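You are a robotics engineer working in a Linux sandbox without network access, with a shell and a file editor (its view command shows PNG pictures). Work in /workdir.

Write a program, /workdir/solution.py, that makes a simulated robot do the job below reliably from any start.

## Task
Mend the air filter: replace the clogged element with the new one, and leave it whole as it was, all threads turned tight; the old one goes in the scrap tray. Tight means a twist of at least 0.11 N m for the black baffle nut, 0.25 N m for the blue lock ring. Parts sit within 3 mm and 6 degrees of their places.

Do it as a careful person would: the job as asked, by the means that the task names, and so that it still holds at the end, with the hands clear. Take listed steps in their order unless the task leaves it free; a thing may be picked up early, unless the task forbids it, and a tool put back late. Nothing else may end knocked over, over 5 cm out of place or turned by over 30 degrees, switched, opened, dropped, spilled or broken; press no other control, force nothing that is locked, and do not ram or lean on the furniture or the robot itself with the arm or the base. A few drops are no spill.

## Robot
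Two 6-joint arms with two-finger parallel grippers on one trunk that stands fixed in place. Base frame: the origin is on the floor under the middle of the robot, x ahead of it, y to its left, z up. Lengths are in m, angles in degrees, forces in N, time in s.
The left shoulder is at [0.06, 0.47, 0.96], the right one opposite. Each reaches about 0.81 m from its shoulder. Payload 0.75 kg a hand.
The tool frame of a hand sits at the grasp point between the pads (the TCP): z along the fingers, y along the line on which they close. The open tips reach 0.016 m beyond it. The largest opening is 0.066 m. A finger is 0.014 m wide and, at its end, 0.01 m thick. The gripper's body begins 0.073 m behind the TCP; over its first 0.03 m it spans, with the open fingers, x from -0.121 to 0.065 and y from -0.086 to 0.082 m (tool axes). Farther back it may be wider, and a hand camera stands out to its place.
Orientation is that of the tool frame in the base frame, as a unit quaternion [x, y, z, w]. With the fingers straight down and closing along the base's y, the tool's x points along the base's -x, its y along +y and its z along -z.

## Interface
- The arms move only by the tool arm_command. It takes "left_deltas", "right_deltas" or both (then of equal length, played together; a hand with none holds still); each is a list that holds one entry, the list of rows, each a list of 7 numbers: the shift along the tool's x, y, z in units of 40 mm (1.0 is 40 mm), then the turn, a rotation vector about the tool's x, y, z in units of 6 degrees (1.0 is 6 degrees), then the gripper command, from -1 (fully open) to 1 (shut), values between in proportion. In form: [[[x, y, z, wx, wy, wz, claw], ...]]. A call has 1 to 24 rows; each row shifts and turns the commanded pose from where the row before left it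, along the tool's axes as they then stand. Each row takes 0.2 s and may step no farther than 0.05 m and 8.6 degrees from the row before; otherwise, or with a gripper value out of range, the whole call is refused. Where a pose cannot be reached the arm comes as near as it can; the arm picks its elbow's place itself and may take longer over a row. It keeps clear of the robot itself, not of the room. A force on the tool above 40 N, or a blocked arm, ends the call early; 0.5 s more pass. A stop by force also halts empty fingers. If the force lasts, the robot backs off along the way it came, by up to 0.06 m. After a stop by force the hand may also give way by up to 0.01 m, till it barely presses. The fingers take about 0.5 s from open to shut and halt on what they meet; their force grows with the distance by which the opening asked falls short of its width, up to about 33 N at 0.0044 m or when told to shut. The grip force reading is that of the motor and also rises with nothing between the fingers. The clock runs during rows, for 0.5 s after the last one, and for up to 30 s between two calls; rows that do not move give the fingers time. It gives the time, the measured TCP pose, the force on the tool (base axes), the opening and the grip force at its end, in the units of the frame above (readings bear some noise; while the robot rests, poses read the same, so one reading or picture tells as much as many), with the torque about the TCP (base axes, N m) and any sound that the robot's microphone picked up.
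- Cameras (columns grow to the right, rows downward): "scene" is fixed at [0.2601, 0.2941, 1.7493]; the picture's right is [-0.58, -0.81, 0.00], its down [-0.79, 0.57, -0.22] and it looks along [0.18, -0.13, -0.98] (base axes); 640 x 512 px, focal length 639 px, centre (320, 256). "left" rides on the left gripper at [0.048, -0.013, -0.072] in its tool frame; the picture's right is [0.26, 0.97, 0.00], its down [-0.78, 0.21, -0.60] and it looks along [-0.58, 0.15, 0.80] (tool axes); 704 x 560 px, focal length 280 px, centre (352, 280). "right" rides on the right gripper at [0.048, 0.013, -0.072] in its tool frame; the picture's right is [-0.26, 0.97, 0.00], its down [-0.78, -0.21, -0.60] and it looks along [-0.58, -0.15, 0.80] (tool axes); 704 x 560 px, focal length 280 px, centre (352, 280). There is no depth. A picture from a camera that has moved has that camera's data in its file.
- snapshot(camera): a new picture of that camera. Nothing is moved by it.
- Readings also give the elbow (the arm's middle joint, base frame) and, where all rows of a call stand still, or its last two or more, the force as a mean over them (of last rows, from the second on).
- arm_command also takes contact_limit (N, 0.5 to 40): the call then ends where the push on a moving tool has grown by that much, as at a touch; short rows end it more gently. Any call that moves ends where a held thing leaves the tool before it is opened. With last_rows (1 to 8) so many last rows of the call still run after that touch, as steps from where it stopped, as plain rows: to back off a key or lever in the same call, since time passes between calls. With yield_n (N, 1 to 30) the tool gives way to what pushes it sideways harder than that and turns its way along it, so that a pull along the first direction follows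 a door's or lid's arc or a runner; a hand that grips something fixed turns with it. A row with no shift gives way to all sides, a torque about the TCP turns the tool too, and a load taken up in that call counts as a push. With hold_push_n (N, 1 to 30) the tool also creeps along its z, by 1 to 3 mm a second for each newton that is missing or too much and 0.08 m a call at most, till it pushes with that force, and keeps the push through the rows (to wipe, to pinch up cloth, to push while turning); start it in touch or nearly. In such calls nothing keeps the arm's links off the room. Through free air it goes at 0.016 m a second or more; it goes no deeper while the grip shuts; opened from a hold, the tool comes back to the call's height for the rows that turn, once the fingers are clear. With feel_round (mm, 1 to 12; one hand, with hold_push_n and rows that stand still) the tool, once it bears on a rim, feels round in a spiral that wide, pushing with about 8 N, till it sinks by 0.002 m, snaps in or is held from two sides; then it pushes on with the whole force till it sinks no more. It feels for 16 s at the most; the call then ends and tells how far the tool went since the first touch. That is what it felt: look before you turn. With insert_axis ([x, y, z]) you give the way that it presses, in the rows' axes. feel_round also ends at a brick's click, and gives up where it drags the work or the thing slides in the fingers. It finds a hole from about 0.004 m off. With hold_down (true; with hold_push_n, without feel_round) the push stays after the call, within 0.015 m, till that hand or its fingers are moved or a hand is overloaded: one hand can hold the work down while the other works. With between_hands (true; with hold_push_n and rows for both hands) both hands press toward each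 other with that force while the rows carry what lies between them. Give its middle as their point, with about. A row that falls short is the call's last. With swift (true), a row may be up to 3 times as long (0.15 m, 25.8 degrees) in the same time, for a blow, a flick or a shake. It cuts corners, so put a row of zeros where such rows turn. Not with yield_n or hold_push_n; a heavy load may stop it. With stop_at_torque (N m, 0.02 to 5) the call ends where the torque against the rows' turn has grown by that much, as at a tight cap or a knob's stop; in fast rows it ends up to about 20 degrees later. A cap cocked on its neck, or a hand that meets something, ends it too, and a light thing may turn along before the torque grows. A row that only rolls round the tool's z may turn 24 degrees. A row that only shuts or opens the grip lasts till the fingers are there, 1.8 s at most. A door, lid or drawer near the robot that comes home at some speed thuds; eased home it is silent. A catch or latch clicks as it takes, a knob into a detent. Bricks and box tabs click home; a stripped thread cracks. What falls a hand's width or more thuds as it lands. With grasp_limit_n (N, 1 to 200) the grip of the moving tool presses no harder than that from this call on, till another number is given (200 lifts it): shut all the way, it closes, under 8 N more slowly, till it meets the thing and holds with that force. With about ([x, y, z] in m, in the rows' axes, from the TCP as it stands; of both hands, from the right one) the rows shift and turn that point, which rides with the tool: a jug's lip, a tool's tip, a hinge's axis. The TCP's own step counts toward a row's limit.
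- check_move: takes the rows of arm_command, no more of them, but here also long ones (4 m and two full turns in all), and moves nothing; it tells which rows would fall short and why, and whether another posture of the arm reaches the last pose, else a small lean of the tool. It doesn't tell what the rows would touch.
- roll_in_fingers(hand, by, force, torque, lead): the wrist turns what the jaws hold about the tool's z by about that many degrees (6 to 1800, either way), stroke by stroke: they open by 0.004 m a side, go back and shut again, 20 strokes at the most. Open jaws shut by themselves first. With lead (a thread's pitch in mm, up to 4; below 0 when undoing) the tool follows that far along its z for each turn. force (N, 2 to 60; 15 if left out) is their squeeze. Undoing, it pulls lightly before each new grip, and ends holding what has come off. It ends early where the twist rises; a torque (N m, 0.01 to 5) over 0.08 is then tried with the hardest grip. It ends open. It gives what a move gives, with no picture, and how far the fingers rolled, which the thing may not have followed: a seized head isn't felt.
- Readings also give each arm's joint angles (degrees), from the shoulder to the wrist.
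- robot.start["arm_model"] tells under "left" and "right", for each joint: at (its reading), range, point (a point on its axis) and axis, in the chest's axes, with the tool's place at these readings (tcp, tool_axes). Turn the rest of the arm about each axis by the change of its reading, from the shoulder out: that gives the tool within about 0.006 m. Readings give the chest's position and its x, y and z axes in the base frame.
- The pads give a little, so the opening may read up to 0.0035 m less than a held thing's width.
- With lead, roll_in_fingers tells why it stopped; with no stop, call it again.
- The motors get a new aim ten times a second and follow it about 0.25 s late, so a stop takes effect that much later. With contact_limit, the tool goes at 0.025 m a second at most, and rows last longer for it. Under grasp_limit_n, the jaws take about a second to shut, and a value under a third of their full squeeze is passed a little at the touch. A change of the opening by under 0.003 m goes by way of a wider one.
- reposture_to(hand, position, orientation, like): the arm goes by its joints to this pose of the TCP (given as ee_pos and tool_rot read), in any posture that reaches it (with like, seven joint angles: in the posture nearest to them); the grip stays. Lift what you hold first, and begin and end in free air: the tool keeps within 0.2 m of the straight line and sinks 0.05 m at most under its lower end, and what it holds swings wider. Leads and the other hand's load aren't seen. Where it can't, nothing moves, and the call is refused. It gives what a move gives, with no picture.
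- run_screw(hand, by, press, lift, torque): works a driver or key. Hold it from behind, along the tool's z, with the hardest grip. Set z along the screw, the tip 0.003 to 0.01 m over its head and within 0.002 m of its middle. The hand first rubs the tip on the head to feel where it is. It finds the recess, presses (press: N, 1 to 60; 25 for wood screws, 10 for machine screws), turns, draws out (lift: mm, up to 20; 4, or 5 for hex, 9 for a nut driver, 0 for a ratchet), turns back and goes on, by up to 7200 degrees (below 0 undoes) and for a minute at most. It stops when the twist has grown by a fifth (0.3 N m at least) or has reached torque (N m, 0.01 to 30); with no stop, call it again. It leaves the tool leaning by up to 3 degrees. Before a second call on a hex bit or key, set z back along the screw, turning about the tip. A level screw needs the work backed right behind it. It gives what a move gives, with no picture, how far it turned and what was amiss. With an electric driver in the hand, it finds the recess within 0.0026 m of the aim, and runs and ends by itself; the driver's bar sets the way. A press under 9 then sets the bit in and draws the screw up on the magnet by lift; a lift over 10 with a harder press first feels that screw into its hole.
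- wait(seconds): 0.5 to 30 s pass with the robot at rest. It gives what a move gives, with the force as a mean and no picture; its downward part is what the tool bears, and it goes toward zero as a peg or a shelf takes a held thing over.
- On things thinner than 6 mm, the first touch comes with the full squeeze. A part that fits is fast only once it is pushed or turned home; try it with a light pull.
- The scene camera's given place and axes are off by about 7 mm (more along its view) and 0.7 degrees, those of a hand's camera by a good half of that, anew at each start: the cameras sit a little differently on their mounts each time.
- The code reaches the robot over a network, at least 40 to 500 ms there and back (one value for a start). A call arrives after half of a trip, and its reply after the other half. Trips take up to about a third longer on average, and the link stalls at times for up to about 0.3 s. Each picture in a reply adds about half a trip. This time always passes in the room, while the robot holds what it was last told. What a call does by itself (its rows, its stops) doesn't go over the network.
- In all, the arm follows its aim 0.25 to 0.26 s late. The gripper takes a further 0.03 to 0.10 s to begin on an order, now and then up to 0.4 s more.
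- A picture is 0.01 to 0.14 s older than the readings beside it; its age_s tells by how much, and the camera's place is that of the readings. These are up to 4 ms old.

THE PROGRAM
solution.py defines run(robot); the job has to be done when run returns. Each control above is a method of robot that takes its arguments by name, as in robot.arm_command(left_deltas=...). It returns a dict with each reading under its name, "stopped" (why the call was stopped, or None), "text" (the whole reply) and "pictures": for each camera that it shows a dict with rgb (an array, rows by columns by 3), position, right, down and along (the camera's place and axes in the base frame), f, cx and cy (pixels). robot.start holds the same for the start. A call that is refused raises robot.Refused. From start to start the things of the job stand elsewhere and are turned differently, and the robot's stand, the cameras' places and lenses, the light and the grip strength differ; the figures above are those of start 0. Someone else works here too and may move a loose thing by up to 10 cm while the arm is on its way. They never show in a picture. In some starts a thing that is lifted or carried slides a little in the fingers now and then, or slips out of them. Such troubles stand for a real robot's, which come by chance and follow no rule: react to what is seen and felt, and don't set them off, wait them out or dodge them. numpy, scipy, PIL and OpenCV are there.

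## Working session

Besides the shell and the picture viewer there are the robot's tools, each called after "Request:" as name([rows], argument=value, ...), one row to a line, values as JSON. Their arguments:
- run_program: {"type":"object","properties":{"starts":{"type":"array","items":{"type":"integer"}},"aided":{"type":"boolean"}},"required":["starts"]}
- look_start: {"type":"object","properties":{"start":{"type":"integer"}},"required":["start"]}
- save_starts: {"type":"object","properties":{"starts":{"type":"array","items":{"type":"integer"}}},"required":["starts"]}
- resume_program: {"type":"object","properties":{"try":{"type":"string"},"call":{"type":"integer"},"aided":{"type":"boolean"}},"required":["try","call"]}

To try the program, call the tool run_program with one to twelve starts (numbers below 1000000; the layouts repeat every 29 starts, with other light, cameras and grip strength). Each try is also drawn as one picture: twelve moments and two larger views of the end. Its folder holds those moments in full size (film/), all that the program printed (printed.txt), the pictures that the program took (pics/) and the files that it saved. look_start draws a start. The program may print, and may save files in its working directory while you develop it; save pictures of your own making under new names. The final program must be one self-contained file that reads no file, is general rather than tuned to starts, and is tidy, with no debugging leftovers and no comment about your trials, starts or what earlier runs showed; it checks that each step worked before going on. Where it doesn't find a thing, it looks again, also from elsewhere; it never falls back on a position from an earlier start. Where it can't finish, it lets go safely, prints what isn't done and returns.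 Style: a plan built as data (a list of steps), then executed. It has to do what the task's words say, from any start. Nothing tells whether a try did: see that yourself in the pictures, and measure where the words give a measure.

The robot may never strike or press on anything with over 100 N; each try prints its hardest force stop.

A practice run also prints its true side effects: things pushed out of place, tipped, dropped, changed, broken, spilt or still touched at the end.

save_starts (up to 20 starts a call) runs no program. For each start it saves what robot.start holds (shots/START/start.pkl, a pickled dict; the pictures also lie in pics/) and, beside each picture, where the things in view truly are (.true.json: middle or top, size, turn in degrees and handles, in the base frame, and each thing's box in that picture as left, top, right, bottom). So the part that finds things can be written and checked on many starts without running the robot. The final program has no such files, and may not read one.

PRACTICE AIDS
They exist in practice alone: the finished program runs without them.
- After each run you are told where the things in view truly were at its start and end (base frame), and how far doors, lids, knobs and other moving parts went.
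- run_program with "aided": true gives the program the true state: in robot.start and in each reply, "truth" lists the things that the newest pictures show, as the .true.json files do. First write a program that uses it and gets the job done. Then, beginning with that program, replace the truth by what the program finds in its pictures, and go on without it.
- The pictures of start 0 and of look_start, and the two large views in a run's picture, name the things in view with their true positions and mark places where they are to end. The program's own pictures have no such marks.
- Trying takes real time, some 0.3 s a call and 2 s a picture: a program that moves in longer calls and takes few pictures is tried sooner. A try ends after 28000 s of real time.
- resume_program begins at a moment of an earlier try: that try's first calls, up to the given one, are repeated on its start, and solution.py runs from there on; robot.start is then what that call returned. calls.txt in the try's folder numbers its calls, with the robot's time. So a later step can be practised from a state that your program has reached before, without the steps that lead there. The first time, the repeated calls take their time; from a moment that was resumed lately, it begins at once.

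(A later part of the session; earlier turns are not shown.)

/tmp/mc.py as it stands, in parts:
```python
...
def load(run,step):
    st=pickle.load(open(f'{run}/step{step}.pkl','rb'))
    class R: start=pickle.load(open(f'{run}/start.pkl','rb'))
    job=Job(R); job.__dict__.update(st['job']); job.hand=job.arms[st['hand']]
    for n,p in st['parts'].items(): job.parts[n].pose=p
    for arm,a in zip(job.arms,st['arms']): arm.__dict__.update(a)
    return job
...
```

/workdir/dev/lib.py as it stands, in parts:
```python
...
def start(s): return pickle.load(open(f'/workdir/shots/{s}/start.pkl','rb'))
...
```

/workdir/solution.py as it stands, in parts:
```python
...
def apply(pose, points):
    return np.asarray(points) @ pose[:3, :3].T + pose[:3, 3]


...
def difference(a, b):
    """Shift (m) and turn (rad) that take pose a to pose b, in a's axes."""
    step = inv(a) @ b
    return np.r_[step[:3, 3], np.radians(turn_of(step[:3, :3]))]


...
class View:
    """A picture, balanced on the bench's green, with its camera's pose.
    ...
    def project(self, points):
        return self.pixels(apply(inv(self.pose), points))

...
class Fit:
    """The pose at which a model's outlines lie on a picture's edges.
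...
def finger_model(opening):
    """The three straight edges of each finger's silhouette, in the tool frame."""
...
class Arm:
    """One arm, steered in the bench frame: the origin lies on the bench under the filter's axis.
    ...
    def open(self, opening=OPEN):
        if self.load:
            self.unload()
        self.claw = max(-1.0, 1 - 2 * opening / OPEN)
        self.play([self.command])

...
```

View /workdir/runs/048_start634/film.png

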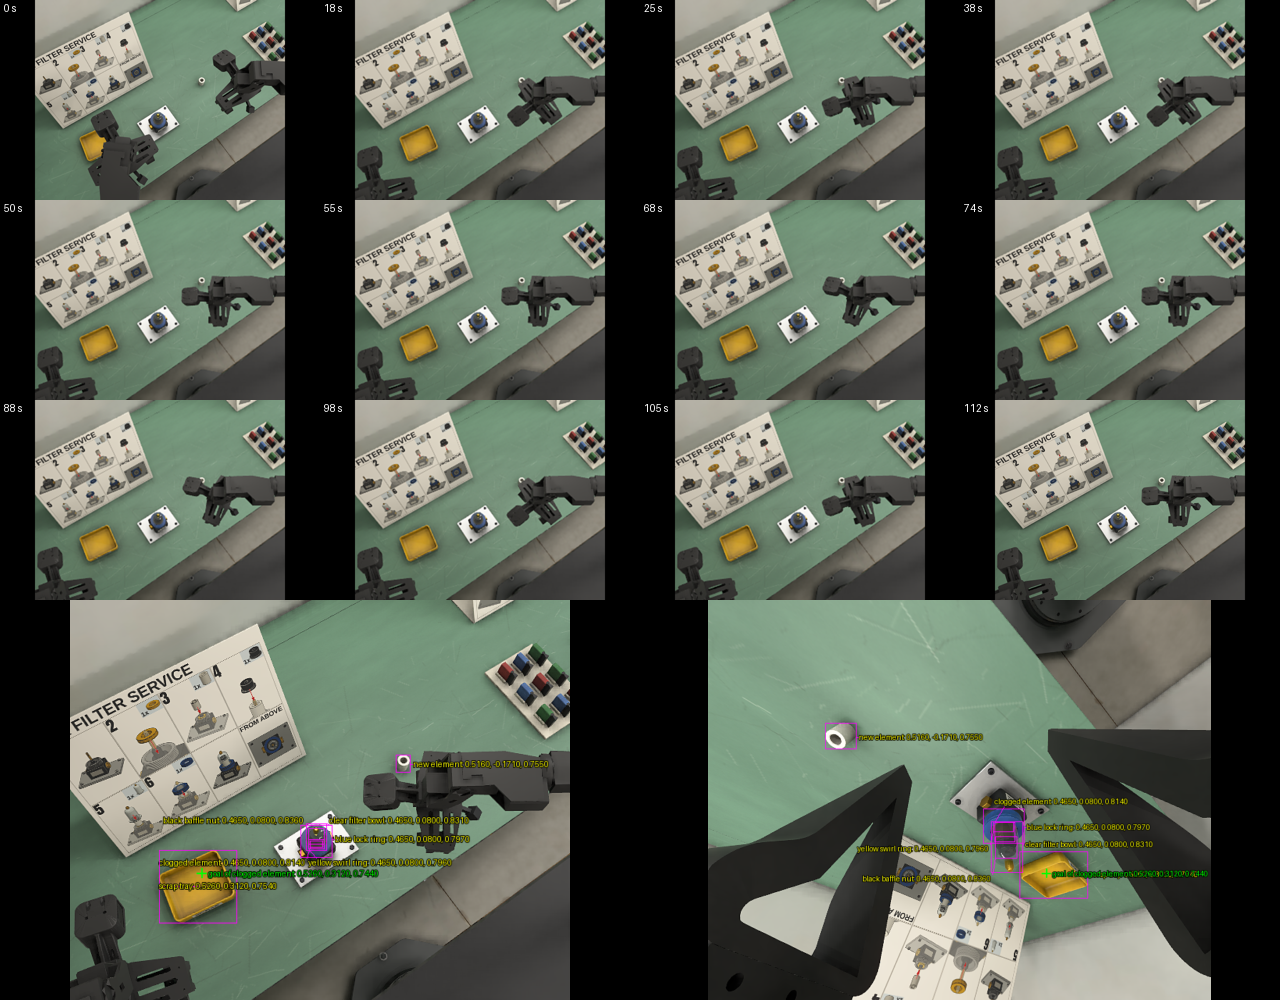

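```bash
cd /workdir; sed -n 900,1200p solution.py
```

```text
        for thread in self.threads.values():
            thread.part.pose = standing(thread.seat * UP)
        self.parts["old"].pose = standing(element["rest"] * UP)
        self.tray, self.rim = None, []
        self.skews = itertools.cycle((0, 20, -20))
        self.free = np.zeros(GRID.shape[:2], bool)       # where bare bench has been seen
        self.blocked = np.zeros(GRID.shape[:2], bool)

    # -------- seeing

    def on_axis(self):
        """The columns that stand on the filter's axis."""
        columns = [(0.016, 0.05, 0.06), (0.004, 0.06, 0.104)]
        for part in self.parts.values():
            if part.on_filter and all(arm.load is not part for arm in self.arms):
                columns += [(radius + 0.002, low + part.pose[2, 3], high + part.pose[2, 3] + 0.003)
                            for radius, low, high in part.columns]
        return columns

    def look(self, arm):
        """Take a picture, and bring the hold on a carried part, the arm's place and the map up to date."""
        view = arm.look()
        if arm.load:
            self.measure_hold(arm, view)
            view.blind |= covered(view, apply(arm.load.pose, arm.load.points)) > 0
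        arm.placed = arm.place_by(view, base_model(self.on_axis()))
        if arm.load:
            arm.load.pose = arm.tool @ arm.hold
        if arm.calibrated:
            self.free |= from_above(view, "green", 0.0)[0] > 0.9
        return view

    def measure_hold(self, arm, view):
        """Find how a carried part sits in the fingers; it may have slid."""
        tool, part, fits = arm.tool, arm.load, []
        for slide in (0, -0.003, 0.003, -0.006, 0.006, -0.009, -0.012):
            guess = raised(tool @ arm.hold, slide)
            fits.append(Fit(view, part.close_model, guess, [0.003, 0.0006, 0.003, 0.008, 0.06, 1e-4], (8, 5, 3, 2)))
            if fits[0].support > 0.8:
                break
        best = max(fits, key=lambda fit: fit.support - 0.05 * (fit is not fits[0]))
        if best.support > 0.55:
            arm.hold = inv(tool) @ best.pose
        part.pose = tool @ arm.hold
        return best.support

    def sight(self, view, part):
        """Update a part's pose from a view: near where it was, else anywhere on the bench or on the filter."""
        found = [(0.0, None)] if part.pose is None else [fit_part(view, part, part.pose)]
        if found[0][0] < (0.6 if part.on_filter else 0.8):
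            found.append(search_part(view, part))
            if part.lost:
                found += [fit_part(view, part, standing((part.rest + extra) * UP)) for extra in (0, 0.005, 0.01)]
        support, pose = max(found, key=lambda fit: fit[0])
        if support < 0.5 or support < 0.62 and pose[2, 3] < 0.04:
            return False
        part.pose, part.lost = pose, False
        return True

    def stations(self, near):
        """Poses from which to search the bench, those for a last known place first; they vary from search to search."""
        skew = next(self.skews)
        home = unit(sum(arm.shoulder for arm in self.arms) * (1, 1, 0))
        side = np.cross(UP, home)
        places = [0.06 * home + across * side for across in (0.0, -0.15, 0.15, -0.3, 0.3)]
        if near is not None:
            places.sort(key=lambda place: norm(place[:2] - near[:2]))
        for height, turns in ((0.2, (0, 100)), (0.17, (-100, 145))):
            for place in places:
                arm = min(self.arms, key=lambda arm: norm(place - arm.shoulder) - 0.1 * (arm is self.hand))
                reach = (place - arm.shoulder) * (1, 1, 0)
                point = place - unit(reach) * max(0.0, norm(reach) - 0.54)
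                for turn in turns:
                    yield arm, pointing_down(point + height * UP, arm.bearing(point) + turn + skew)

    def hunt(self, name, near, found):
        """Look from one station after another until found(view) holds."""
        for arm, tool in self.stations(near):
            if not any(other.load for other in self.arms if other is not arm):
                self.travel(arm, tool)
                if found(self.look(arm)):
                    return
        raise Trouble(f"the {name} is nowhere to be seen")

    def locate(self, part):
        near = None if part.pose is None else part.pose[:3, 3]
        self.hunt(part.name, near, lambda view: self.sight(view, part))

    def sight_tray(self, view):
        corners = find_tray(view)
        if corners is not None:
            self.tray = corners.mean(0)
            self.rim = np.linspace(corners, np.roll(corners, 1, 0), 8, endpoint=False).reshape(-1, 3)
        return corners is not None

    # -------- room to move

    def things(self, without=None):
        """What stands on the bench, as columns (x, y, radius, top)."""
        things = [(0, 0, 0.043, 0.046), (0, 0, 0.026, 0.06), (0, 0, 0.016, 0.105)]
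        things += [(x, y, 0.0155, 0.008) for x in np.linspace(-0.039, 0.039, 5) for y in np.linspace(-0.059, 0.059, 7)]
        things += [(x, y, 0.005, 0.014) for x, y, _ in BOLTS]
        if self.tray is not None:
            things += [(*self.tray[:2], 0.075, 0.004), *((x, y, 0.008, 0.03) for x, y, _ in self.rim)]
        for part in self.parts.values():
            if part.pose is not None and part is not without and all(arm.load is not part for arm in self.arms):
                points = apply(part.pose, part.points)
                middle = points[:, :2].mean(0)
                things.append((*middle, norm(points[:, :2] - middle, axis=1).max(), points[:, 2].max()))
        return np.array(things)

    def room(self):
        """For each cell, how far it lies within the bench that is bare or bears known things."""
        known = ndimage.binary_closing(self.free, iterations=2)
        for x, y, radius, _ in self.things():
            known |= norm(GRID[..., :2] - (x, y), axis=-1) < radius + 0.02
        known &= ~self.blocked
        return CELL * (ndimage.distance_transform_edt(known) - ndimage.distance_transform_edt(~known))

    def best_pose(self, arm, options, part):
        """Of (cost, tool pose, ...) the cheapest in reach at which the hand clears all but part, or None."""
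        things, room, rated = self.things(part), self.room(), []
        shape = np.r_[hand_points(part.gape), hand_points(part.gape) - 0.04 * UP]
        for cost, tool, *rest in options:
            points = apply(tool, shape)
            aside = norm(points[:, None, :2] - things[:, :2], axis=2) - things[:, 2]
            gap = np.maximum(aside, points[:, 2:] - things[:, 3]).min()
            if gap > 0.001 and points[:, 2].min() > 0.0005:
                gap = min(gap, apply(arm.bench, points)[:, 0].min() - TRUNK_FRONT)
                cells = ((points[:, :2] - GRID[0, 0, :2]) / CELL).T
                overhang = excess(0.015, ndimage.map_coordinates(room, cells, order=1, mode="nearest"))
                wrist = abs(wrap(yaw_of(tool) - arm.bearing(tool[:3, 3])))
                cost += 400 * excess(0.018, gap) + 30 * overhang.max() + 30 * overhang.mean() + wrist / 300
                rated.append((cost, tool, *rest))
        for option in sorted(rated, key=lambda option: option[0]):
            margins = 0.005 * unit(option[1][:3, 3] - arm.shoulder), 0.04 * UP
            if all(arm.solve(frame(origin=margin) @ option[1]) is not None for margin in margins):
                return option
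        return None

    def free_spots(self, part, takers):
        """(cost, place) on the bare bench, near the filter, where these arms can set a part down and take it up."""
        places, things, room = GRID[..., :2], self.things(part), self.room()
        aside = norm(places[..., None, :] - things[:, :2], axis=-1) - things[:, 2]
        score = (2 * np.minimum(np.minimum(room, aside.min(-1)), part.radius + 0.02) + 0.6 * np.minimum(room, 0.09)
                 + 0.6 * np.minimum(aside[..., things[:, 3] > 0.07].min(-1), 0.11)
                 + 0.5 * np.minimum(aside.min(-1), 0.075) - 0.15 * norm(places, axis=-1))
        for arm in takers:
            reach = norm(places - arm.shoulder[:2], axis=-1)
            score -= 3 * excess(0.28, reach) + 3 * excess(reach, 0.555) + 0.3 * excess(reach, 0.47)
        score -= 1.5 * excess(TRUNK_FRONT + 0.12, apply(self.hand.bench, GRID)[..., 0])
        score[np.minimum(room, aside.min(-1)) < part.radius + 0.004] = -np.inf
        spots = []
        while len(spots) < 12 and score.max() > -np.inf:
            spots.append((-100 * score.max(), GRID.reshape(-1, 3)[score.argmax()]))
            score[norm(GRID - spots[-1][1], axis=-1) < 0.04] = -np.inf
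        return spots

    # -------- moving

    def rest(self, arm):
        """Take a hand up and back, away from the work."""
        middle = sum(other.shoulder for other in self.arms) / 2
        across = unit(arm.shoulder - middle)
        ahead = unit(-middle - across * (-middle @ across) - UP * -middle[2])
        place = arm.shoulder + 0.3 * ahead - 0.06 * across + 0.06 * UP
        if norm(arm.tool[:3, 3] - place) > 0.05:
            self.rise(arm, arm.tool)
            arm.move(pointing_down(place, arm.bearing(place)))

    def safe_height(self, arm, tool):
        """The TCP's height at which the hand and its load pass over everything."""
        points = hand_points(OPEN)
        if arm.load:
            points = np.r_[points, apply(arm.hold, arm.load.points)]
        return self.things()[:, 3].max() + 0.022 - min((points @ pose[2, :3]).min() for pose in (tool, arm.tool))

    def rise(self, arm, toward):
        lack = self.safe_height(arm, toward) - arm.tool[2, 3]
        if lack > 0.008:
            arm.move(arm.in_reach(raised(arm.tool, lack)), step=0.015)

    def travel(self, arm, tool):
        """Go over everything to a pose, or to the place above it if it lies lower."""
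        for other in self.arms:
            if other is not arm:
                self.rest(other)
        self.rise(arm, tool)
        arm.move(arm.in_reach(raised(tool, max(0.0, self.safe_height(arm, tool) - tool[2, 3]))))

    def press(self, arm, tool, step):
        """Go down to a pose, and on beyond it by a few such steps until something holds the hand up."""
        for depth in np.arange(4) * step + step - 0.001:
            if arm.move(raised(tool, -depth), step=0.003, learn=False)[2] < -0.001 - 0.65 * step:
                return

    def withdraw(self, arm, part):
        """Let go and draw the fingers back along themselves until they are clear of the part."""
        arm.ease()
        arm.open(part.gape)
        arm.move(arm.in_reach(arm.tool @ frame(origin=-(part.height - part.grip_height + 0.035) * UP)), step=0.01)

    # -------- taking up and setting down

    def grasps(self, part, leans):
        """The ways to take a part as it stands or lies: (cost, tool pose). To hold it askew costs more."""
        axis, tilt, ways = part.pose[:3, 2], tilt_of(part.pose), []
        if tilt < 45:
            middle = apply(part.pose, (part.grip_height - PINCH) * UP)
        else:
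            middle = apply(part.pose, part.waist)
            middle[2] = max(middle[2] + 0.002, 0.0125)
        heading = math.degrees(math.atan2(axis[1], axis[0]))
        for yaw in (heading, heading + 180) if 12 < tilt < 168 else range(0, 360, 15):
            for lean in leans:
                tool = pointing_down(middle, yaw) @ frame(turned((0, lean, 0))) @ frame(origin=-PINCH * UP)
                along = np.clip(-tool[:3, 2] @ axis, -1, 1)
                ways.append((math.degrees(math.acos(abs(along) if part.reversible else along)) / 10, tool))
        return ways

    def pick(self, arm, part, tool):
        """Take a part up with the planned grasp, unless it is no longer as the plan had it."""
        planned = part.pose
        self.travel(arm, pointing_down(tool[:3, 3], yaw_of(tool)))
        arm.open(OPEN)
        hover = part.height - part.grip_height + TIP + 0.012
        for back, must_see in ((hover, True), (0.0, True), (0.0, False)):
            if not self.sight(self.look(arm), part) and must_see:
                return self.locate(part)
            shift = apply(part.pose, part.waist) - apply(planned, part.waist)
            if norm(shift) > 0.015 or abs(part.pose[:3, 2] @ planned[:3, 2]) < 0.96:
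                return
            aim = frame(origin=shift) @ tool @ frame(origin=-back * UP)
            if back:
                arm.open(part.gape)
                if tilt_of(tool) < 179:
                    self.travel(arm, aim)
                arm.move(arm.in_reach(aim), step=0.015)
            elif norm(aim[:3, 3] - arm.tool[:3, 3]) > 0.0012:
                arm.move(aim, step=0.01, within=0.0008)
        arm.shut(FIRM, part.width)
        hold = inv(arm.tool) @ part.pose
        if part.reversible and hold[2, 2] > 0:
            hold = hold @ frame(turned((0, 180, 0)), part.height * UP)
        hold[1, 3], axis = 0.0, unit(hold[:3, 2] * (1, 0, 1))
        hold[:3, :3] = np.c_[np.cross((0, -1, 0), axis), (0, -1, 0), axis]
        arm.take(part, hold)
        lift = OVER_STUD - part.pose[2, 3] if part.on_filter else 0.03
        arm.move(arm.in_reach(raised(arm.tool, max(lift, 0.01))), step=0.005)
        self.look(arm)

    def set_down(self, arm, spots):
        """Stand the carried part at one of spots(), or as nearly upright as the hand can turn it."""
        part = arm.load
        for _ in range(4):
            _, tool, resting = self.plan_place(arm, spots())
            self.travel(arm, tool)
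            view = self.look(arm)
            bare, seen = from_above(view, "green", 0.0)
            near = norm(GRID[..., :2] - resting[:2, 3], axis=-1) < part.radius + 0.008
            taken = near & seen & (bare + from_above(view, "yellow", 0.0)[0] < 0.5)
            if taken.sum() < 8:
                break
            self.blocked |= taken
        arm.move(raised(resting @ inv(arm.hold), 0.02), step=0.015)
        self.look(arm)
        self.press(arm, resting @ inv(arm.hold), 0.0035)
        part.pose = arm.tool @ arm.hold
        self.withdraw(arm, part)

    def plan_place(self, arm, spots):
        """(cost, tool pose, part's pose) for resting the carried part at the best of these spots."""
        part, options = arm.load, []
        tilts = {np.sign(arm.slant) * max(0.0, abs(arm.slant) - lean) for lean in (52, 44, 36, 28, 15)}
        for tilt in tilts:
            for cost, spot in spots:
                for yaw in range(0, 360, 15):
                    resting = standing(spot, yaw) @ part.resting(tilt)
                    options.append((cost + abs(tilt) / 4, resting @ inv(arm.hold), resting))
        option = self.best_pose(arm, options, part)
        if option is None:
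            raise Trouble(f"the {arm.name} hand cannot set the {part.name} down")
        return option

    def fetch(self, part):
        """Get a part into the working hand, gripped along its axis; if need be, stand it up or hand it on first."""
        for _ in range(12):
            if self.hand.load is part and abs(self.hand.slant) < 15:
                return
            holders = [arm for arm in self.arms if arm.load]
            if holders:
                self.put_by(holders[0])
            elif part.pose is None or part.lost:
                self.locate(part)
            else:
                self.take_up(part)
        raise Trouble(f"the {part.name} could not be taken up")

    def take_up(self, part):
        """With the working hand from straight above if it can, else with the nearer hand, else look for it anew."""
        if not part.on_filter:
```

```bash
cd /workdir; sed -n 1200,1500p solution.py; python3 -c "
from PIL import Image
import glob
a=sorted(glob.glob('runs/048_start634/pics/*.png'))[:12]
ims=[Image.open(p).convert('RGB').resize((469,373)) for p in a]
W=Image.new('RGB',(469*4,373*3))
for i,m in enumerate(ims): W.paste(m,((i%4)*469,(i//4)*373))
W.save('/tmp/634.png')
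"
```

```text
        if not part.on_filter:
            *half_sides, top = PLATE.max(0)
            ground = top if all(abs(part.pose[:2, 3]) < half_sides) else 0.0
            part.pose = raised(part.pose, ground - apply(part.pose, part.points)[:, 2].min())
        arms = sorted(self.arms, key=lambda arm: norm(arm.shoulder - part.pose[:3, 3]) - 0.05 * (arm is self.hand))
        ways = [(arm, (0, 15, -15, 28, -28, 38, -38, 46, -46)) for arm in arms]
        for arm, leans in [(self.hand, [0])] * (tilt_of(part.pose) < 12) + ways:
            option = self.best_pose(arm, self.grasps(part, leans), part)
            if option is not None:
                return self.pick(arm, part, option[1])
        print(f"Neither hand can reach the {part.name} where it is seen.")
        part.lost = True

    def put_by(self, arm):
        """Set the carried part down on a free spot that the working hand reaches."""
        part = arm.load
        self.set_down(arm, lambda: self.free_spots(part, {arm, self.hand}))
        self.confirm(arm, part)

    def confirm(self, arm, part):
        """See where a part has come to rest."""
        if not self.sight(self.look(arm), part):
            self.locate(part)

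    # -------- threads

    def thread_height(self, thread):
        """Look, and return the height of a part on its thread."""
        part, view = thread.part, self.look(self.hand)
        spread = [4e-4, 4e-4, 0.003, 0.004, 0.004, 1e-4]
        fits = [Fit(view, thread.model, standing((part.pose[2, 3] + up) * UP), spread) for up in (-0.002, 0, 0.002)]
        fit = max(fits, key=lambda fit: fit.count)
        if fit.support < 0.55:
            part.lost = True
            raise Trouble(f"the {thread.name} is not seen on its thread")
        part.pose = standing(fit.pose[2, 3] * UP)
        return fit.pose[2, 3]

    def over_thread(self, thread, wrist, above=0.0):
        place = (thread.part.pose[2, 3] + thread.grip_height + above) * UP
        return pointing_down(place, self.hand.bearing(place) + wrist)

    def straddle(self, thread, wrist):
        """Bring the open fingers down round a threaded part."""
        arm = self.hand
        self.travel(arm, self.over_thread(thread, wrist))
        arm.open(OPEN)
        for above in (0.03, 0.012):
            self.look(arm)
            arm.move(self.over_thread(thread, wrist, above), step=0.01, within=0.0015)

    def grip_thread(self, thread, wrist, force):
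        self.hand.move(self.over_thread(thread, wrist), step=0.005, within=0.0008)
        self.hand.shut(force, thread.width)

    def swing_back(self, thread, start):
        self.hand.open(min(OPEN, thread.width + 0.024))
        self.hand.roll(start)

    # -------- the steps

    def survey(self):
        """Find the filter: in the first pictures, else with each hand held out in one direction after another."""
        stations = [(arm, bearing) for bearing in (0, 35, -35) for arm in self.arms]
        views = [View(picture) for picture in self.robot.start["pictures"].values()]
        while not any(arm.state[6:].any() for arm in self.arms):
            support, pose = max((find_filter(view, BENCH_HEIGHTS) for view in views), key=lambda found: found[0])
            if support > 0.6:
                for arm in self.arms:
                    arm.state[6:] = *pose[:3, 3], yaw_of(pose)
            elif stations:
                arm, bearing = stations.pop(0)
                heading = bearing - 30 * np.sign(arm.shoulder[1])
                arm.move(pointing_down(arm.shoulder + turned((0, 0, heading)) @ (0.4, 0, 0.08), heading))
                views = [arm.look(), View(self.robot.snapshot(camera="scene")["pictures"]["scene"])]
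            else:
                raise Trouble("the filter is nowhere to be seen")
        self.hand = min(self.arms, key=lambda arm: norm(arm.shoulder))
        for arm in sorted(self.arms, key=lambda arm: arm is self.hand):
            self.calibrate(arm)

    def over_plate(self, arm, turn=0):
        """A pose from which this hand's camera sees the whole of the filter's plate."""
        place = unit(arm.shoulder * (1, 1, 0)) * max(0.02, norm(arm.shoulder[:2]) - 0.5) + 0.2 * UP
        return pointing_down(place, arm.bearing(place) + turn)

    def calibrate(self, arm):
        """Learn where the camera sits on the hand and where the hand is against the filter's plate."""
        good, mounted = 0, False
        for turn in (0, 60, -60, 30, -30, 110, -110) if arm is self.hand else (0, 40, -40, 20, -20, 0):
            self.travel(arm, self.over_plate(arm, turn))
            mounted = mounted or arm.find_mount()
            if mounted and not arm.calibrated:
                view = arm.look()
                support, pose = find_filter(view, (-0.02, 0.0, 0.02))
                arm.calibrated = support > 0.6 and arm.place_by(view, base_model(self.on_axis()), pose)
            if arm.calibrated:
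                view = self.look(arm)
                good += arm.placed
                self.sight_tray(view)
                if good > 1 or self.parts["new"].pose is None:
                    self.sight(view, self.parts["new"])
            if good == 3:
                return
        if not good:
            raise Trouble(f"the {arm.name} hand's camera does not make out the filter's plate")

    def find_the_rest(self):
        if self.tray is None:
            self.hunt("scrap tray", None, self.sight_tray)
        if self.parts["new"].pose is None:
            self.locate(self.parts["new"])

    def unscrew(self, key):
        """Turn a part back, stroke by stroke, until it is well off its seat and rises no more."""
        thread = self.threads[key]
        if self.hand.load or not thread.part.on_filter:
            return
        self.straddle(thread, -STROKE)
        heights = [self.thread_height(thread)]
        if not thread.gauged:
            thread.seat, thread.gauged = heights[0], True
        for _ in range(16):
            self.grip_thread(thread, -STROKE, FIRM if heights[-1] - thread.seat > 0.6 * thread.pitch else HARDEST)
            self.hand.roll(STROKE)
            self.swing_back(thread, -STROKE)
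            heights.append(self.thread_height(thread))
            rising = len(heights) < 3 or heights[-1] - heights[-3] >= 0.7 * thread.pitch
            if not rising and heights[-1] - thread.seat > 0.003:
                thread.part.rest = np.mean(heights[-2:])
                return
        raise Trouble(f"the {thread.name} does not come off its thread")

    def set_aside(self, key):
        part = self.parts[key]
        if part.on_filter or self.hand.load is part:
            self.fetch(part)
            self.put_by(self.hand)
        if part.on_filter:
            raise Trouble(f"the {part.name} is still on the filter")

    def in_tray(self, part):
        return not part.on_filter and norm(part.pose[:2, 3] - self.tray[:2]) < 0.045

    def scrap(self, key):
        part, arm = self.parts[key], self.hand
        if arm.load is part or not self.in_tray(part):
            self.fetch(part)
            self.travel(arm, self.plan_place(arm, [(0, self.tray)])[1])
            if not self.sight_tray(self.look(arm)):
                self.hunt("scrap tray", self.tray, self.sight_tray)
            self.set_down(arm, lambda: [(0, self.tray + 0.004 * UP)])
        self.travel(arm, pointing_down(self.tray + 0.17 * UP, yaw_of(arm.tool)))
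        self.sight_tray(self.look(arm))
        self.confirm(arm, part)
        if not self.in_tray(part):
            raise Trouble(f"the {part.name} is not in the scrap tray")

    def mount(self, key):
        """Lower a part over the filter's stud until it bears, and let go only when it is seen to sit there."""
        part, arm = self.parts[key], self.hand
        self.fetch(part)
        yaw = arm.bearing((0, 0)) + np.clip(wrap(-part.turn - arm.bearing((0, 0))), -90, 90)

        def at(height, nudge=(0, 0)):
            spin = turn_of((pointing_down((0, 0, 0), yaw) @ arm.hold)[:3, :3])[2]
            return standing((*nudge, height), spin) @ inv(arm.hold)

        self.travel(arm, at(OVER_STUD))
        for nudge in ((0, 0), (0, 0), (0.0015, 0), (-0.0015, 0), (0, 0.0015), (0, -0.0015)):
            for height in np.linspace(OVER_STUD, part.rest + 0.008, 3):
                self.look(arm)
                arm.move(at(height, nudge), step=0.006, within=0.0008)
            self.press(arm, at(part.rest - part.sink, nudge), 0.0015)
            self.look(arm)
            if part.sits:
                break
            arm.move(raised(arm.tool, OVER_STUD - part.pose[2, 3]), step=0.006)
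        else:
            raise Trouble(f"the {part.name} does not go down onto its seat")
        self.withdraw(arm, part)
        part.lost = True
        self.confirm(arm, part)
        if not part.on_filter or part.pose[2, 3] > part.rest + 0.004:
            raise Trouble(f"the {part.name} does not stay in its place")

    def tighten(self, thread):
        """Turn a seated part on in small steps and let go. Returns whether the twist was reached."""
        arm, most = self.hand, 0.0
        wanted = 2 * thread.tight + 0.06         # with a margin, as the wrist's friction shows in the reading
        self.grip_thread(thread, STROKE, HARDEST)
        for count in range(30):
            arm.roll(arm.command[5] - 2.5)
            most = max(most, arm.twist())
            if most >= wanted or (count > 8 and most < 0.1):
                break
        self.swing_back(thread, STROKE)
        return most >= wanted

    def screw_tight(self, key):
        thread = self.threads[key]
        self.straddle(thread, STROKE)
        heights = [self.thread_height(thread)]
        while len(heights) < 6 or heights[-6] - heights[-1] > thread.pitch:
            self.grip_thread(thread, STROKE, LIGHT)
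            free = self.hand.roll(-STROKE, stop_at_torque=0.1)
            self.swing_back(thread, STROKE)
            heights.append(self.thread_height(thread))
            stalled = not free or heights[-2] - heights[-1] < 0.4 * thread.pitch
            if stalled and heights[-1] - thread.seat < 0.002 and self.tighten(thread):
                return
        raise Trouble(f"the {thread.name} does not run home on its thread")

    def clear_hands(self):
        for arm in self.arms:
            self.rest(arm)
            if arm.tool[2, 3] < self.safe_height(arm, arm.tool):
                raise Trouble(f"the {arm.name} hand is not clear of the work")

    # -------- when a step goes wrong

    def regain_place(self, arm):
        """Doubt the joint offsets, and learn them again from good views of the plate."""
        arm.covariance[:6, :6] += 0.7 ** 2 * np.eye(6)
        for turn in (50, -50, 0):
            self.travel(arm, self.over_plate(arm, turn))
            self.look(arm)

    def recover(self):
        """Stop pressing, get the hands up, make sure of where they are and find again whatever has fallen."""
        for arm in self.arms:
            arm.ease()
            if not arm.load:
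                arm.open(OPEN)
            if arm.calibrated:
                self.rise(arm, arm.tool)
        for arm in self.arms:
            if arm.calibrated and not arm.placed and (arm.load or arm is self.hand):
                self.regain_place(arm)
            if arm.load and arm is not self.hand:
                self.put_by(arm)
        for part in self.parts.values():
            if part.lost:
                self.confirm(min(self.arms, key=lambda arm: norm(arm.tool[:3, 3] - part.pose[:3, 3])), part)

    def let_go(self):
        """Stand whatever is still held on the bench and take the hands away."""
        for arm in self.arms:
            if arm.load:
                self.put_by(arm)
            arm.open(OPEN)
        if self.hand.calibrated:
            self.clear_hands()


# ---------------------------------------------------------------- the plan

ATTEMPTS = 5

# Each step: its words, what is done, and what is done first when it has to be tried again.
PLAN = [
    ("find the filter", (Job.survey,), []),
    ("find the scrap tray and the new element", (Job.find_the_rest,), []),
    ("unscrew the lock ring", (Job.unscrew, "ring"), []),
    ("set the bowl and its ring aside", (Job.set_aside, "bowl"), []),
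    ("unscrew the baffle nut", (Job.unscrew, "nut"), []),
    ("set the baffle nut aside", (Job.set_aside, "nut"), []),
    ("put the clogged element in the scrap tray", (Job.scrap, "old"), []),
    ("put the new element on the filter", (Job.mount, "new"), []),
    ("put the baffle nut on the stud", (Job.mount, "nut"), []),
    ("turn the baffle nut tight", (Job.screw_tight, "nut"), [(Job.unscrew, "nut"), (Job.mount, "nut")]),
    ("put the bowl and its ring back", (Job.mount, "bowl"), []),
    ("turn the lock ring tight", (Job.screw_tight, "ring"), [(Job.unscrew, "ring"), (Job.mount, "bowl")]),
    ("see that the clogged element still lies in the scrap tray", (Job.scrap, "old"), []),
    ("take the hands clear", (Job.clear_hands,), []),
]


def carry_out(job, words, action, repair):
    """Do one step, recovering and trying again where it goes wrong. Returns whether it was done."""
    actions = [action]
    for _ in range(ATTEMPTS):
        try:
            for method, *arguments in actions:
                method(job, *arguments)
            return True
        except (Trouble, job.robot.Refused) as trouble:
            print(f"Trying to {words}: {trouble}.")
            actions = [(Job.recover,), *repair, action]
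    return False


def run(robot):
    job = Job(robot)
    for number, step in enumerate(PLAN):
        if not carry_out(job, *step):
            carry_out(job, "let go", (Job.let_go,), [])
            print("Not done:", "; ".join(words for words, *_ in PLAN[number:]) + ".")
            return
    print("The filter is mended and the clogged element is in the scrap tray.")
```

View /tmp/634.png

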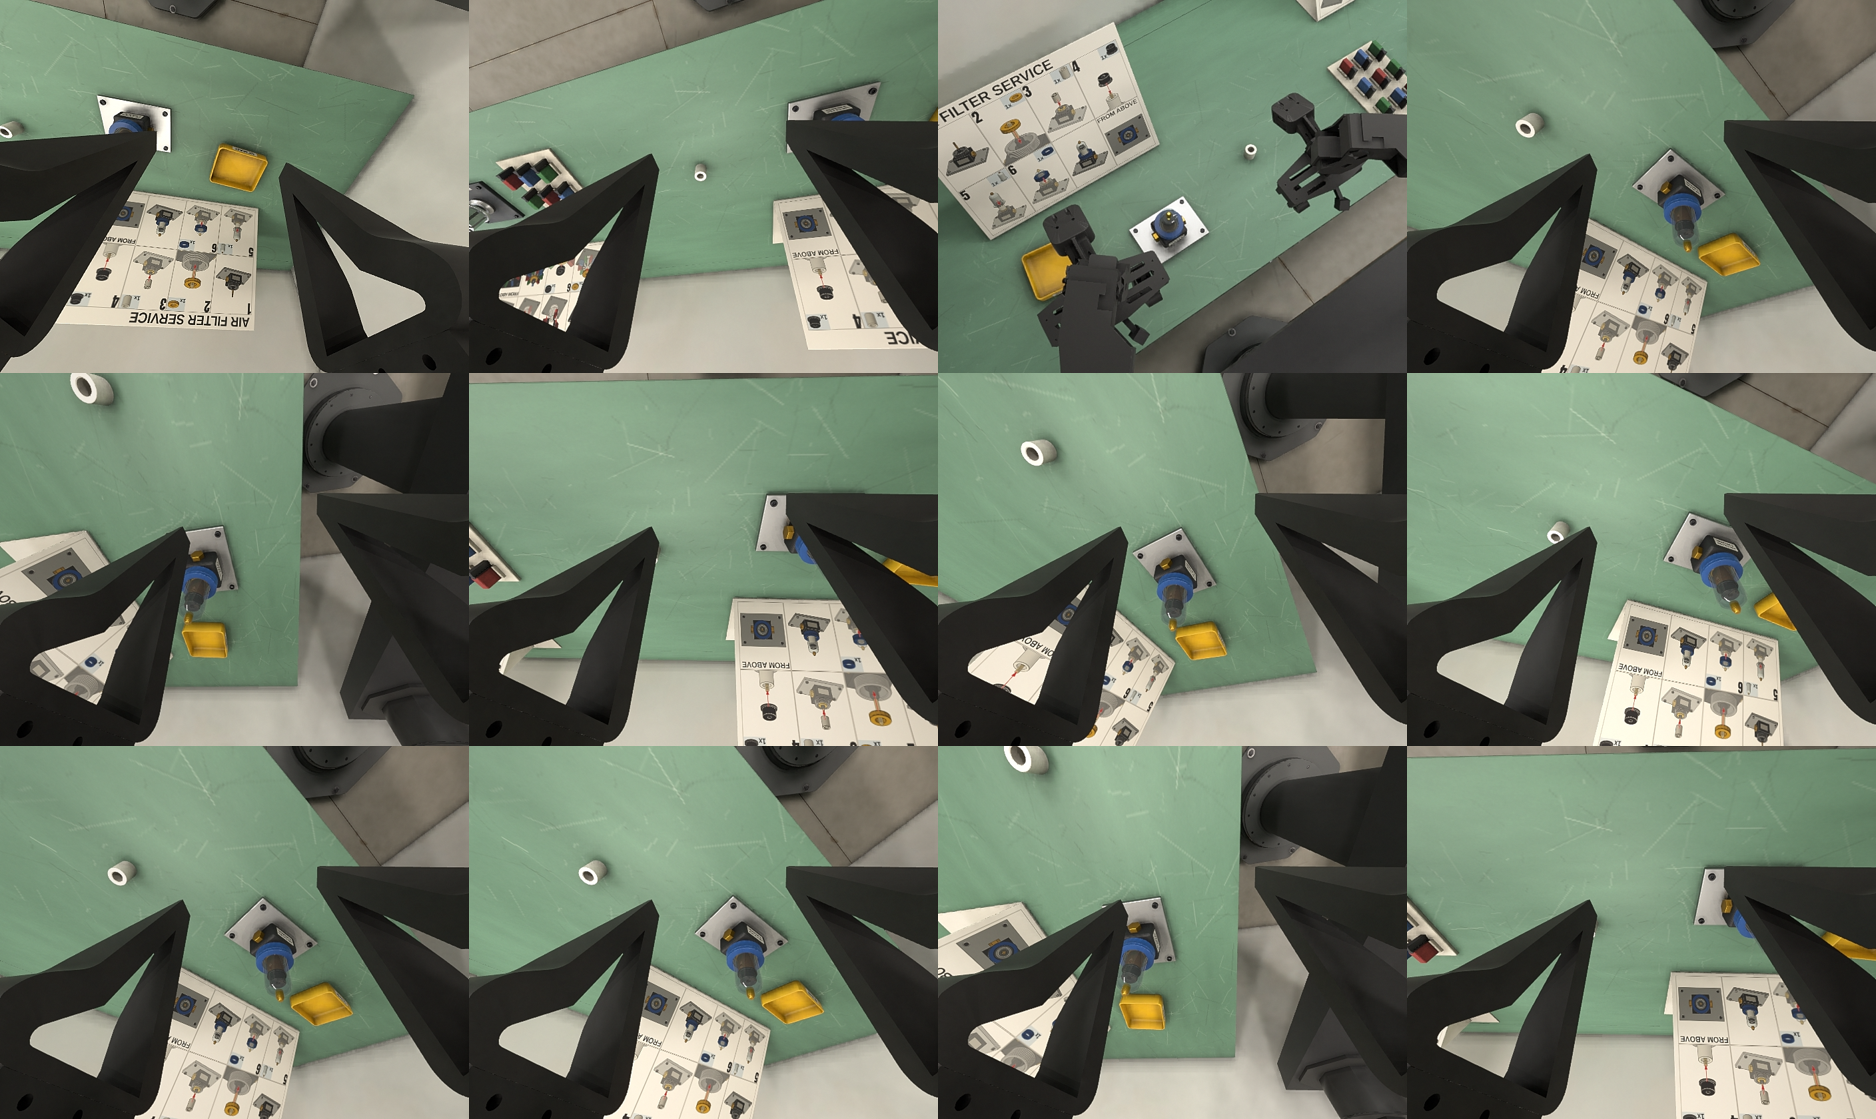

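```bash
cd /workdir; ls dev | head -100 | tr '\n' ' '; ls shots | tr '\n' ' '; cat runs/048_start634/pics/004_right.json; cat runs/048_start634/pics/000_right.json; ls src; cat dev/ed.py; cat dev/mk.sh
```

```text
crop.py dbg.py e1.py e2.py e3.py e4.py e5.py ed.py lib.py lib0.py m1.png m2.png mk.sh mont.py obs.pkl obs4.pkl res1.pkl show.py solution_028.py solution_036.py solution_037.py solution_047.py sum.py t1.py t10.py t11.py t12.py t13.py t14.py t15.py t16.py t17.py t18.py t2.py t3.py t4.py t5.py t6.py t7.py t8.py t9.py tumb.py v0.py v1.py x0.py x1.py x10.py x11.py x12.py x2.py x3.py x4.py x5.py x6.py x7.py x8.py x9.py xd.py 0 1 10 11 12 13 14 15 16 17 18 19 2 20 21 22 23 24 25 26 27 28 3 4 5 6 7 8 9 {"position": [0.323, -0.103, 1.0137], "right": [-0.6148, 0.7887, 0.0026], "down": [0.6286, 0.4881, 0.6054], "along": [0.4762, 0.374, -0.7958], "f": 279.9, "cx": 352.0, "cy": 280.0, "age_s": 0.018}{"position": [0.2895, -0.0948, 1.0926], "right": [0.2536, 0.9672, -0.0111], "down": [0.7815, -0.1981, 0.5915], "along": [0.5699, -0.1588, -0.8062], "f": 279.9, "cx": 352.0, "cy": 280.0, "age_s": 0.028}a_geo.py
b_vis.py
c_arm.py
d_bench.py
e_job.py
f_run.py
def sub(path, old, new):
    s=open(path).read(); assert s.count(old)==1,(path,old[:60],s.count(old)); open(path,'w').write(s.replace(old,new))
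def redo(path, name, new):
    """replace a def (method or function) by name"""
    import re
    s=open(path).read(); m=re.search(r'^( *)def '+name+r'\(',s,re.M); assert m,name
    ind=len(m[1]); lines=s[m.start():].split('\n'); n=1
    while n<len(lines) and (not lines[n].strip() or len(lines[n])-len(lines[n].lstrip())>ind): n+=1
    while not lines[n-1].strip(): n-=1
    open(path,'w').write(s[:m.start()]+new.strip('\n')+'\n'+'\n'.join(lines[n:]))
A='src/a_geo.py';B='src/b_vis.py';C='src/c_arm.py';D='src/d_bench.py';E='src/e_job.py';F='src/f_run.py'
#!/bin/bash
cd /workdir; cat src/[a-y]_*.py dev/dbg.py "$1" > solution.py; python3 -c "import ast;ast.parse(open('/workdir/solution.py').read())"
```

Request:
save_starts(starts=[634])

```text
shots/634: start.pkl, pics/000_scene.true.json, pics/000_right.true.json, pics/000_left.true.json
```

```bash
cd /workdir; cat > dev/m634.py <<'EOF'
import sys, pickle, json, glob, numpy as np
sys.path.insert(0,'/workdir')
from PIL import Image, ImageDraw
import solution as S
class R: pass
r=R(); r.start=pickle.load(open('shots/634/start.pkl','rb'))
arm=S.Arm(r,'right')
print(arm.mount)
for p in sorted(glob.glob('runs/048_start634/pics/*right.png'))[:8]:
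    d=json.load(open(p[:-4]+'.json')); d['rgb']=np.array(Image.open(p).convert('RGB'))
    v=S.View(d); v.pose=arm.mount
    fit=S.Fit(v,S.finger_model(S.OPEN),np.eye(4),[0.005]*3+[0.008]*3,(24,16,8,4,2.5,2))
    print(p[-13:],fit.support,fit.count,np.round(S.difference(np.eye(4),fit.pose)*[1e3,1e3,1e3,57.3,57.3,57.3],2))
    if '004' in p:
        im=Image.fromarray(d['rgb']).resize((1408,1120)); dr=ImageDraw.Draw(im)
        for pose,c in ((np.eye(4),'red'),(fit.pose,'cyan')):
            px=v.project(S.apply(pose,S.finger_model(S.OPEN)(None)[0][1][0]))*2
            for u,w in px: dr.ellipse([u-1.5,w-1.5,u+1.5,w+1.5],fill=c)
        im.save('/tmp/m634.png')
EOF
python3 dev/m634.py
```

```text
[[-0.25471223 -0.77586501 -0.57719596  0.04800402]
 [ 0.9670163  -0.20502695 -0.15114042  0.01300848]
 [-0.00107616 -0.59665521  0.80249698 -0.07202478]
 [ 0.          0.          0.          1.        ]]
000_right.png 0.4523809523809524 76 [-5.16  0.49 24.35 -0.51  0.04  0.37]
004_right.png 0.44047619047619047 74 [-5.87 -0.16 26.3  -0.48 -0.07  0.35]
007_right.png 0.6904761904761905 116 [ 1.78  5.53  8.75  0.54 -0.61 -0.79]
009_right.png 0.7202380952380952 121 [ 0.36  3.89 13.39 -0.63 -0.76 -1.7 ]
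012_right.png 0.5119047619047619 86 [-2.01  1.43 19.83  1.62 -0.84 -1.3 ]
014_right.png 0.6428571428571429 108 [ 1.42  5.07  9.83  0.48 -0.44 -0.97]
016_right.png 0.44047619047619047 74 [-4.62  0.9  23.17 -0.37 -0.15  0.3 ]
023_right.png 0.44047619047619047 74 [-7.11 -1.26 29.57 -0.42 -0.13  0.35]
```

View /tmp/m634.png

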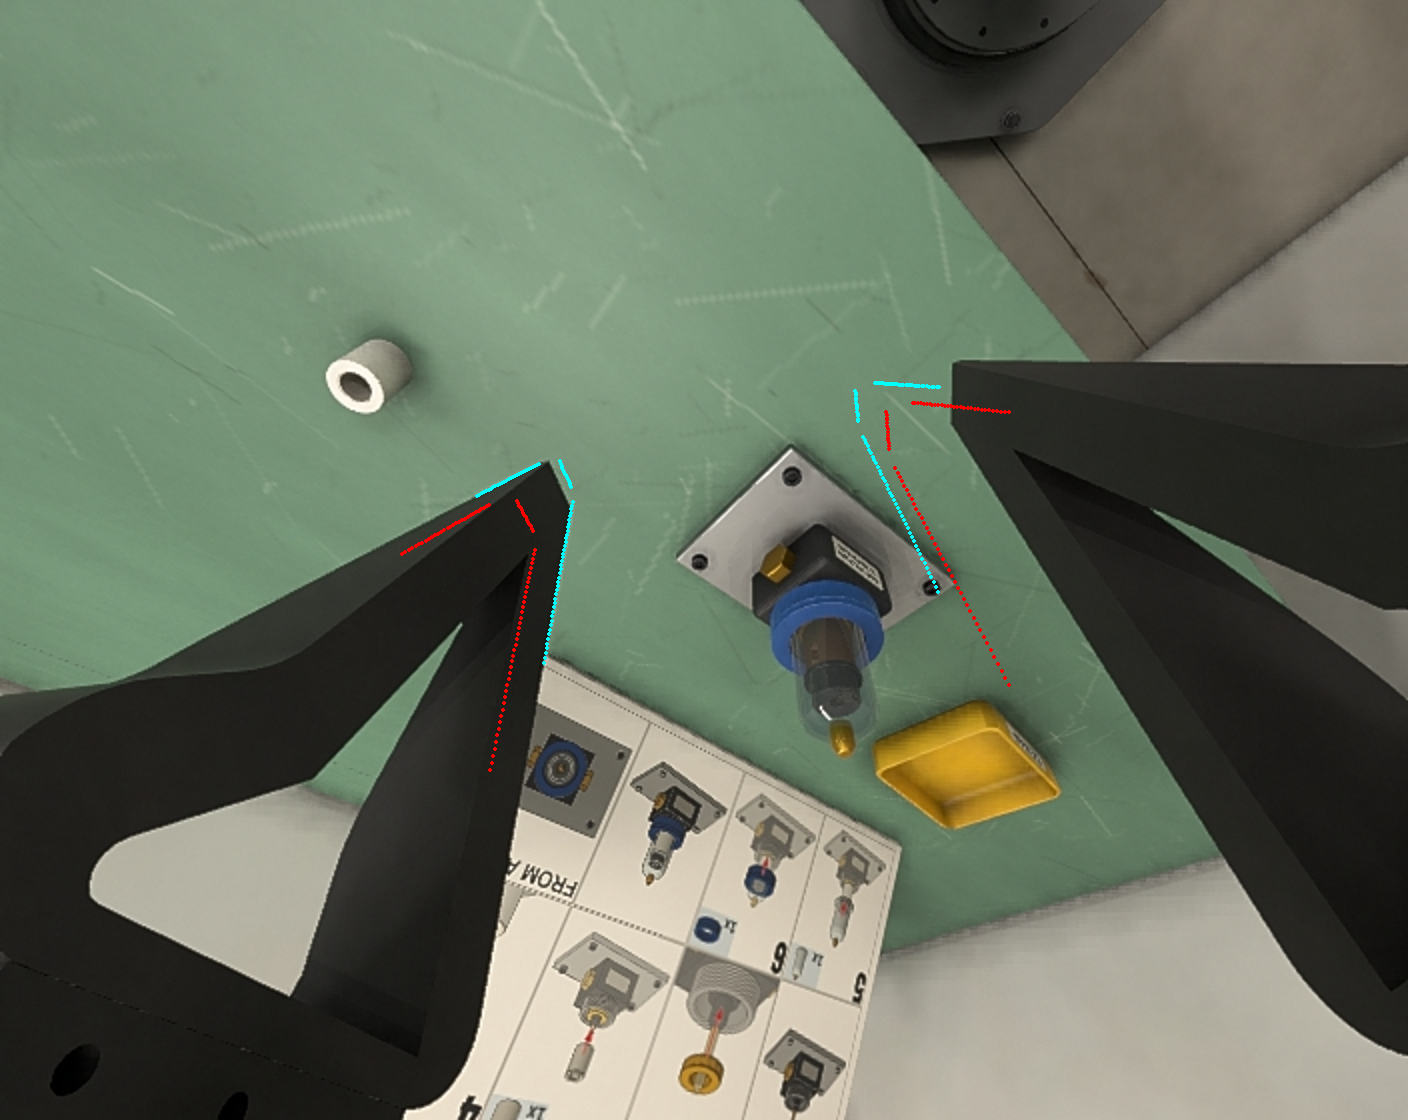

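Request:
save_starts(starts=[1000,1001,1002,1003,1004,1005,1006,1007,1008,1009,1010,1011,1012,1013,1014,1015,1016,1017,1018,1019])

```text
shots/1000: start.pkl, pics/000_scene.true.json, pics/000_right.true.json, pics/000_left.true.json
shots/1001: start.pkl, pics/000_scene.true.json, pics/000_right.true.json, pics/000_left.true.json
shots/1002: start.pkl, pics/000_scene.true.json, pics/000_right.true.json, pics/000_left.true.json
shots/1003: start.pkl, pics/000_scene.true.json, pics/000_right.true.json, pics/000_left.true.json
shots/1004: start.pkl, pics/000_scene.true.json, pics/000_right.true.json, pics/000_left.true.json
shots/1005: start.pkl, pics/000_scene.true.json, pics/000_right.true.json, pics/000_left.true.json
shots/1006: start.pkl, pics/000_scene.true.json, pics/000_right.true.json, pics/000_left.true.json
shots/1007: start.pkl, pics/000_scene.true.json, pics/000_right.true.json, pics/000_left.true.json
shots/1008: start.pkl, pics/000_scene.true.json, pics/000_right.true.json, pics/000_left.true.json
shots/1009: start.pkl, pics/000_scene.true.json, pics/000_right.true.json, pics/000_left.true.json
shots/1010: start.pkl, pics/000_scene.true.json, pics/000_right.true.json, pics/000_left.true.json
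shots/1011: start.pkl, pics/000_scene.true.json, pics/000_right.true.json, pics/000_left.true.json
shots/1012: start.pkl, pics/000_scene.true.json, pics/000_right.true.json, pics/000_left.true.json
shots/1013: start.pkl, pics/000_scene.true.json, pics/000_right.true.json, pics/000_left.true.json
shots/1014: start.pkl, pics/000_scene.true.json, pics/000_right.true.json, pics/000_left.true.json
shots/1015: start.pkl, pics/000_scene.true.json, pics/000_right.true.json, pics/000_left.true.json
shots/1016: start.pkl, pics/000_scene.true.json, pics/000_right.true.json, pics/000_left.true.json
shots/1017: start.pkl, pics/000_scene.true.json, pics/000_right.true.json, pics/000_left.true.json
shots/1018: start.pkl, pics/000_scene.true.json, pics/000_right.true.json, pics/000_left.true.json
shots/1019: start.pkl, pics/000_scene.true.json, pics/000_right.true.json, pics/000_left.true.json
```

Request:
save_starts(starts=[1020,1021,1022,1023,1024,1025,1026,1027,1028,1029,1030,1031,1032,1033,1034,1035,1036,1037,1038,1039])

```text
shots/1020: start.pkl, pics/000_scene.true.json, pics/000_right.true.json, pics/000_left.true.json
shots/1021: start.pkl, pics/000_scene.true.json, pics/000_right.true.json, pics/000_left.true.json
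shots/1022: start.pkl, pics/000_scene.true.json, pics/000_right.true.json, pics/000_left.true.json
shots/1023: start.pkl, pics/000_scene.true.json, pics/000_right.true.json, pics/000_left.true.json
shots/1024: start.pkl, pics/000_scene.true.json, pics/000_right.true.json, pics/000_left.true.json
shots/1025: start.pkl, pics/000_scene.true.json, pics/000_right.true.json, pics/000_left.true.json
shots/1026: start.pkl, pics/000_scene.true.json, pics/000_right.true.json, pics/000_left.true.json
shots/1027: start.pkl, pics/000_scene.true.json, pics/000_right.true.json, pics/000_left.true.json
shots/1028: start.pkl, pics/000_scene.true.json, pics/000_right.true.json, pics/000_left.true.json
shots/1029: start.pkl, pics/000_scene.true.json, pics/000_right.true.json, pics/000_left.true.json
shots/1030: start.pkl, pics/000_scene.true.json, pics/000_right.true.json, pics/000_left.true.json
shots/1031: start.pkl, pics/000_scene.true.json, pics/000_right.true.json, pics/000_left.true.json
shots/1032: start.pkl, pics/000_scene.true.json, pics/000_right.true.json, pics/000_left.true.json
shots/1033: start.pkl, pics/000_scene.true.json, pics/000_right.true.json, pics/000_left.true.json
shots/1034: start.pkl, pics/000_scene.true.json, pics/000_right.true.json, pics/000_left.true.json
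shots/1035: start.pkl, pics/000_scene.true.json, pics/000_right.true.json, pics/000_left.true.json
shots/1036: start.pkl, pics/000_scene.true.json, pics/000_right.true.json, pics/000_left.true.json
shots/1037: start.pkl, pics/000_scene.true.json, pics/000_right.true.json, pics/000_left.true.json
shots/1038: start.pkl, pics/000_scene.true.json, pics/000_right.true.json, pics/000_left.true.json
shots/1039: start.pkl, pics/000_scene.true.json, pics/000_right.true.json, pics/000_left.true.json
```

Request:
save_starts(starts=[1040,1041,1042,1043,1044,1045,1046,1047,1048,1049,1050,1051,1052,1053,1054,1055,1056,1057,1058,1059])

```text
shots/1040: start.pkl, pics/000_scene.true.json, pics/000_right.true.json, pics/000_left.true.json
shots/1041: start.pkl, pics/000_scene.true.json, pics/000_right.true.json, pics/000_left.true.json
shots/1042: start.pkl, pics/000_scene.true.json, pics/000_right.true.json, pics/000_left.true.json
shots/1043: start.pkl, pics/000_scene.true.json, pics/000_right.true.json, pics/000_left.true.json
shots/1044: start.pkl, pics/000_scene.true.json, pics/000_right.true.json, pics/000_left.true.json
shots/1045: start.pkl, pics/000_scene.true.json, pics/000_right.true.json, pics/000_left.true.json
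shots/1046: start.pkl, pics/000_scene.true.json, pics/000_right.true.json, pics/000_left.true.json
shots/1047: start.pkl, pics/000_scene.true.json, pics/000_right.true.json, pics/000_left.true.json
shots/1048: start.pkl, pics/000_scene.true.json, pics/000_right.true.json, pics/000_left.true.json
shots/1049: start.pkl, pics/000_scene.true.json, pics/000_right.true.json, pics/000_left.true.json
shots/1050: start.pkl, pics/000_scene.true.json, pics/000_right.true.json, pics/000_left.true.json
shots/1051: start.pkl, pics/000_scene.true.json, pics/000_right.true.json, pics/000_left.true.json
shots/1052: start.pkl, pics/000_scene.true.json, pics/000_right.true.json, pics/000_left.true.json
shots/1053: start.pkl, pics/000_scene.true.json, pics/000_right.true.json, pics/000_left.true.json
shots/1054: start.pkl, pics/000_scene.true.json, pics/000_right.true.json, pics/000_left.true.json
shots/1055: start.pkl, pics/000_scene.true.json, pics/000_right.true.json, pics/000_left.true.json
shots/1056: start.pkl, pics/000_scene.true.json, pics/000_right.true.json, pics/000_left.true.json
shots/1057: start.pkl, pics/000_scene.true.json, pics/000_right.true.json, pics/000_left.true.json
shots/1058: start.pkl, pics/000_scene.true.json, pics/000_right.true.json, pics/000_left.true.json
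shots/1059: start.pkl, pics/000_scene.true.json, pics/000_right.true.json, pics/000_left.true.json
```

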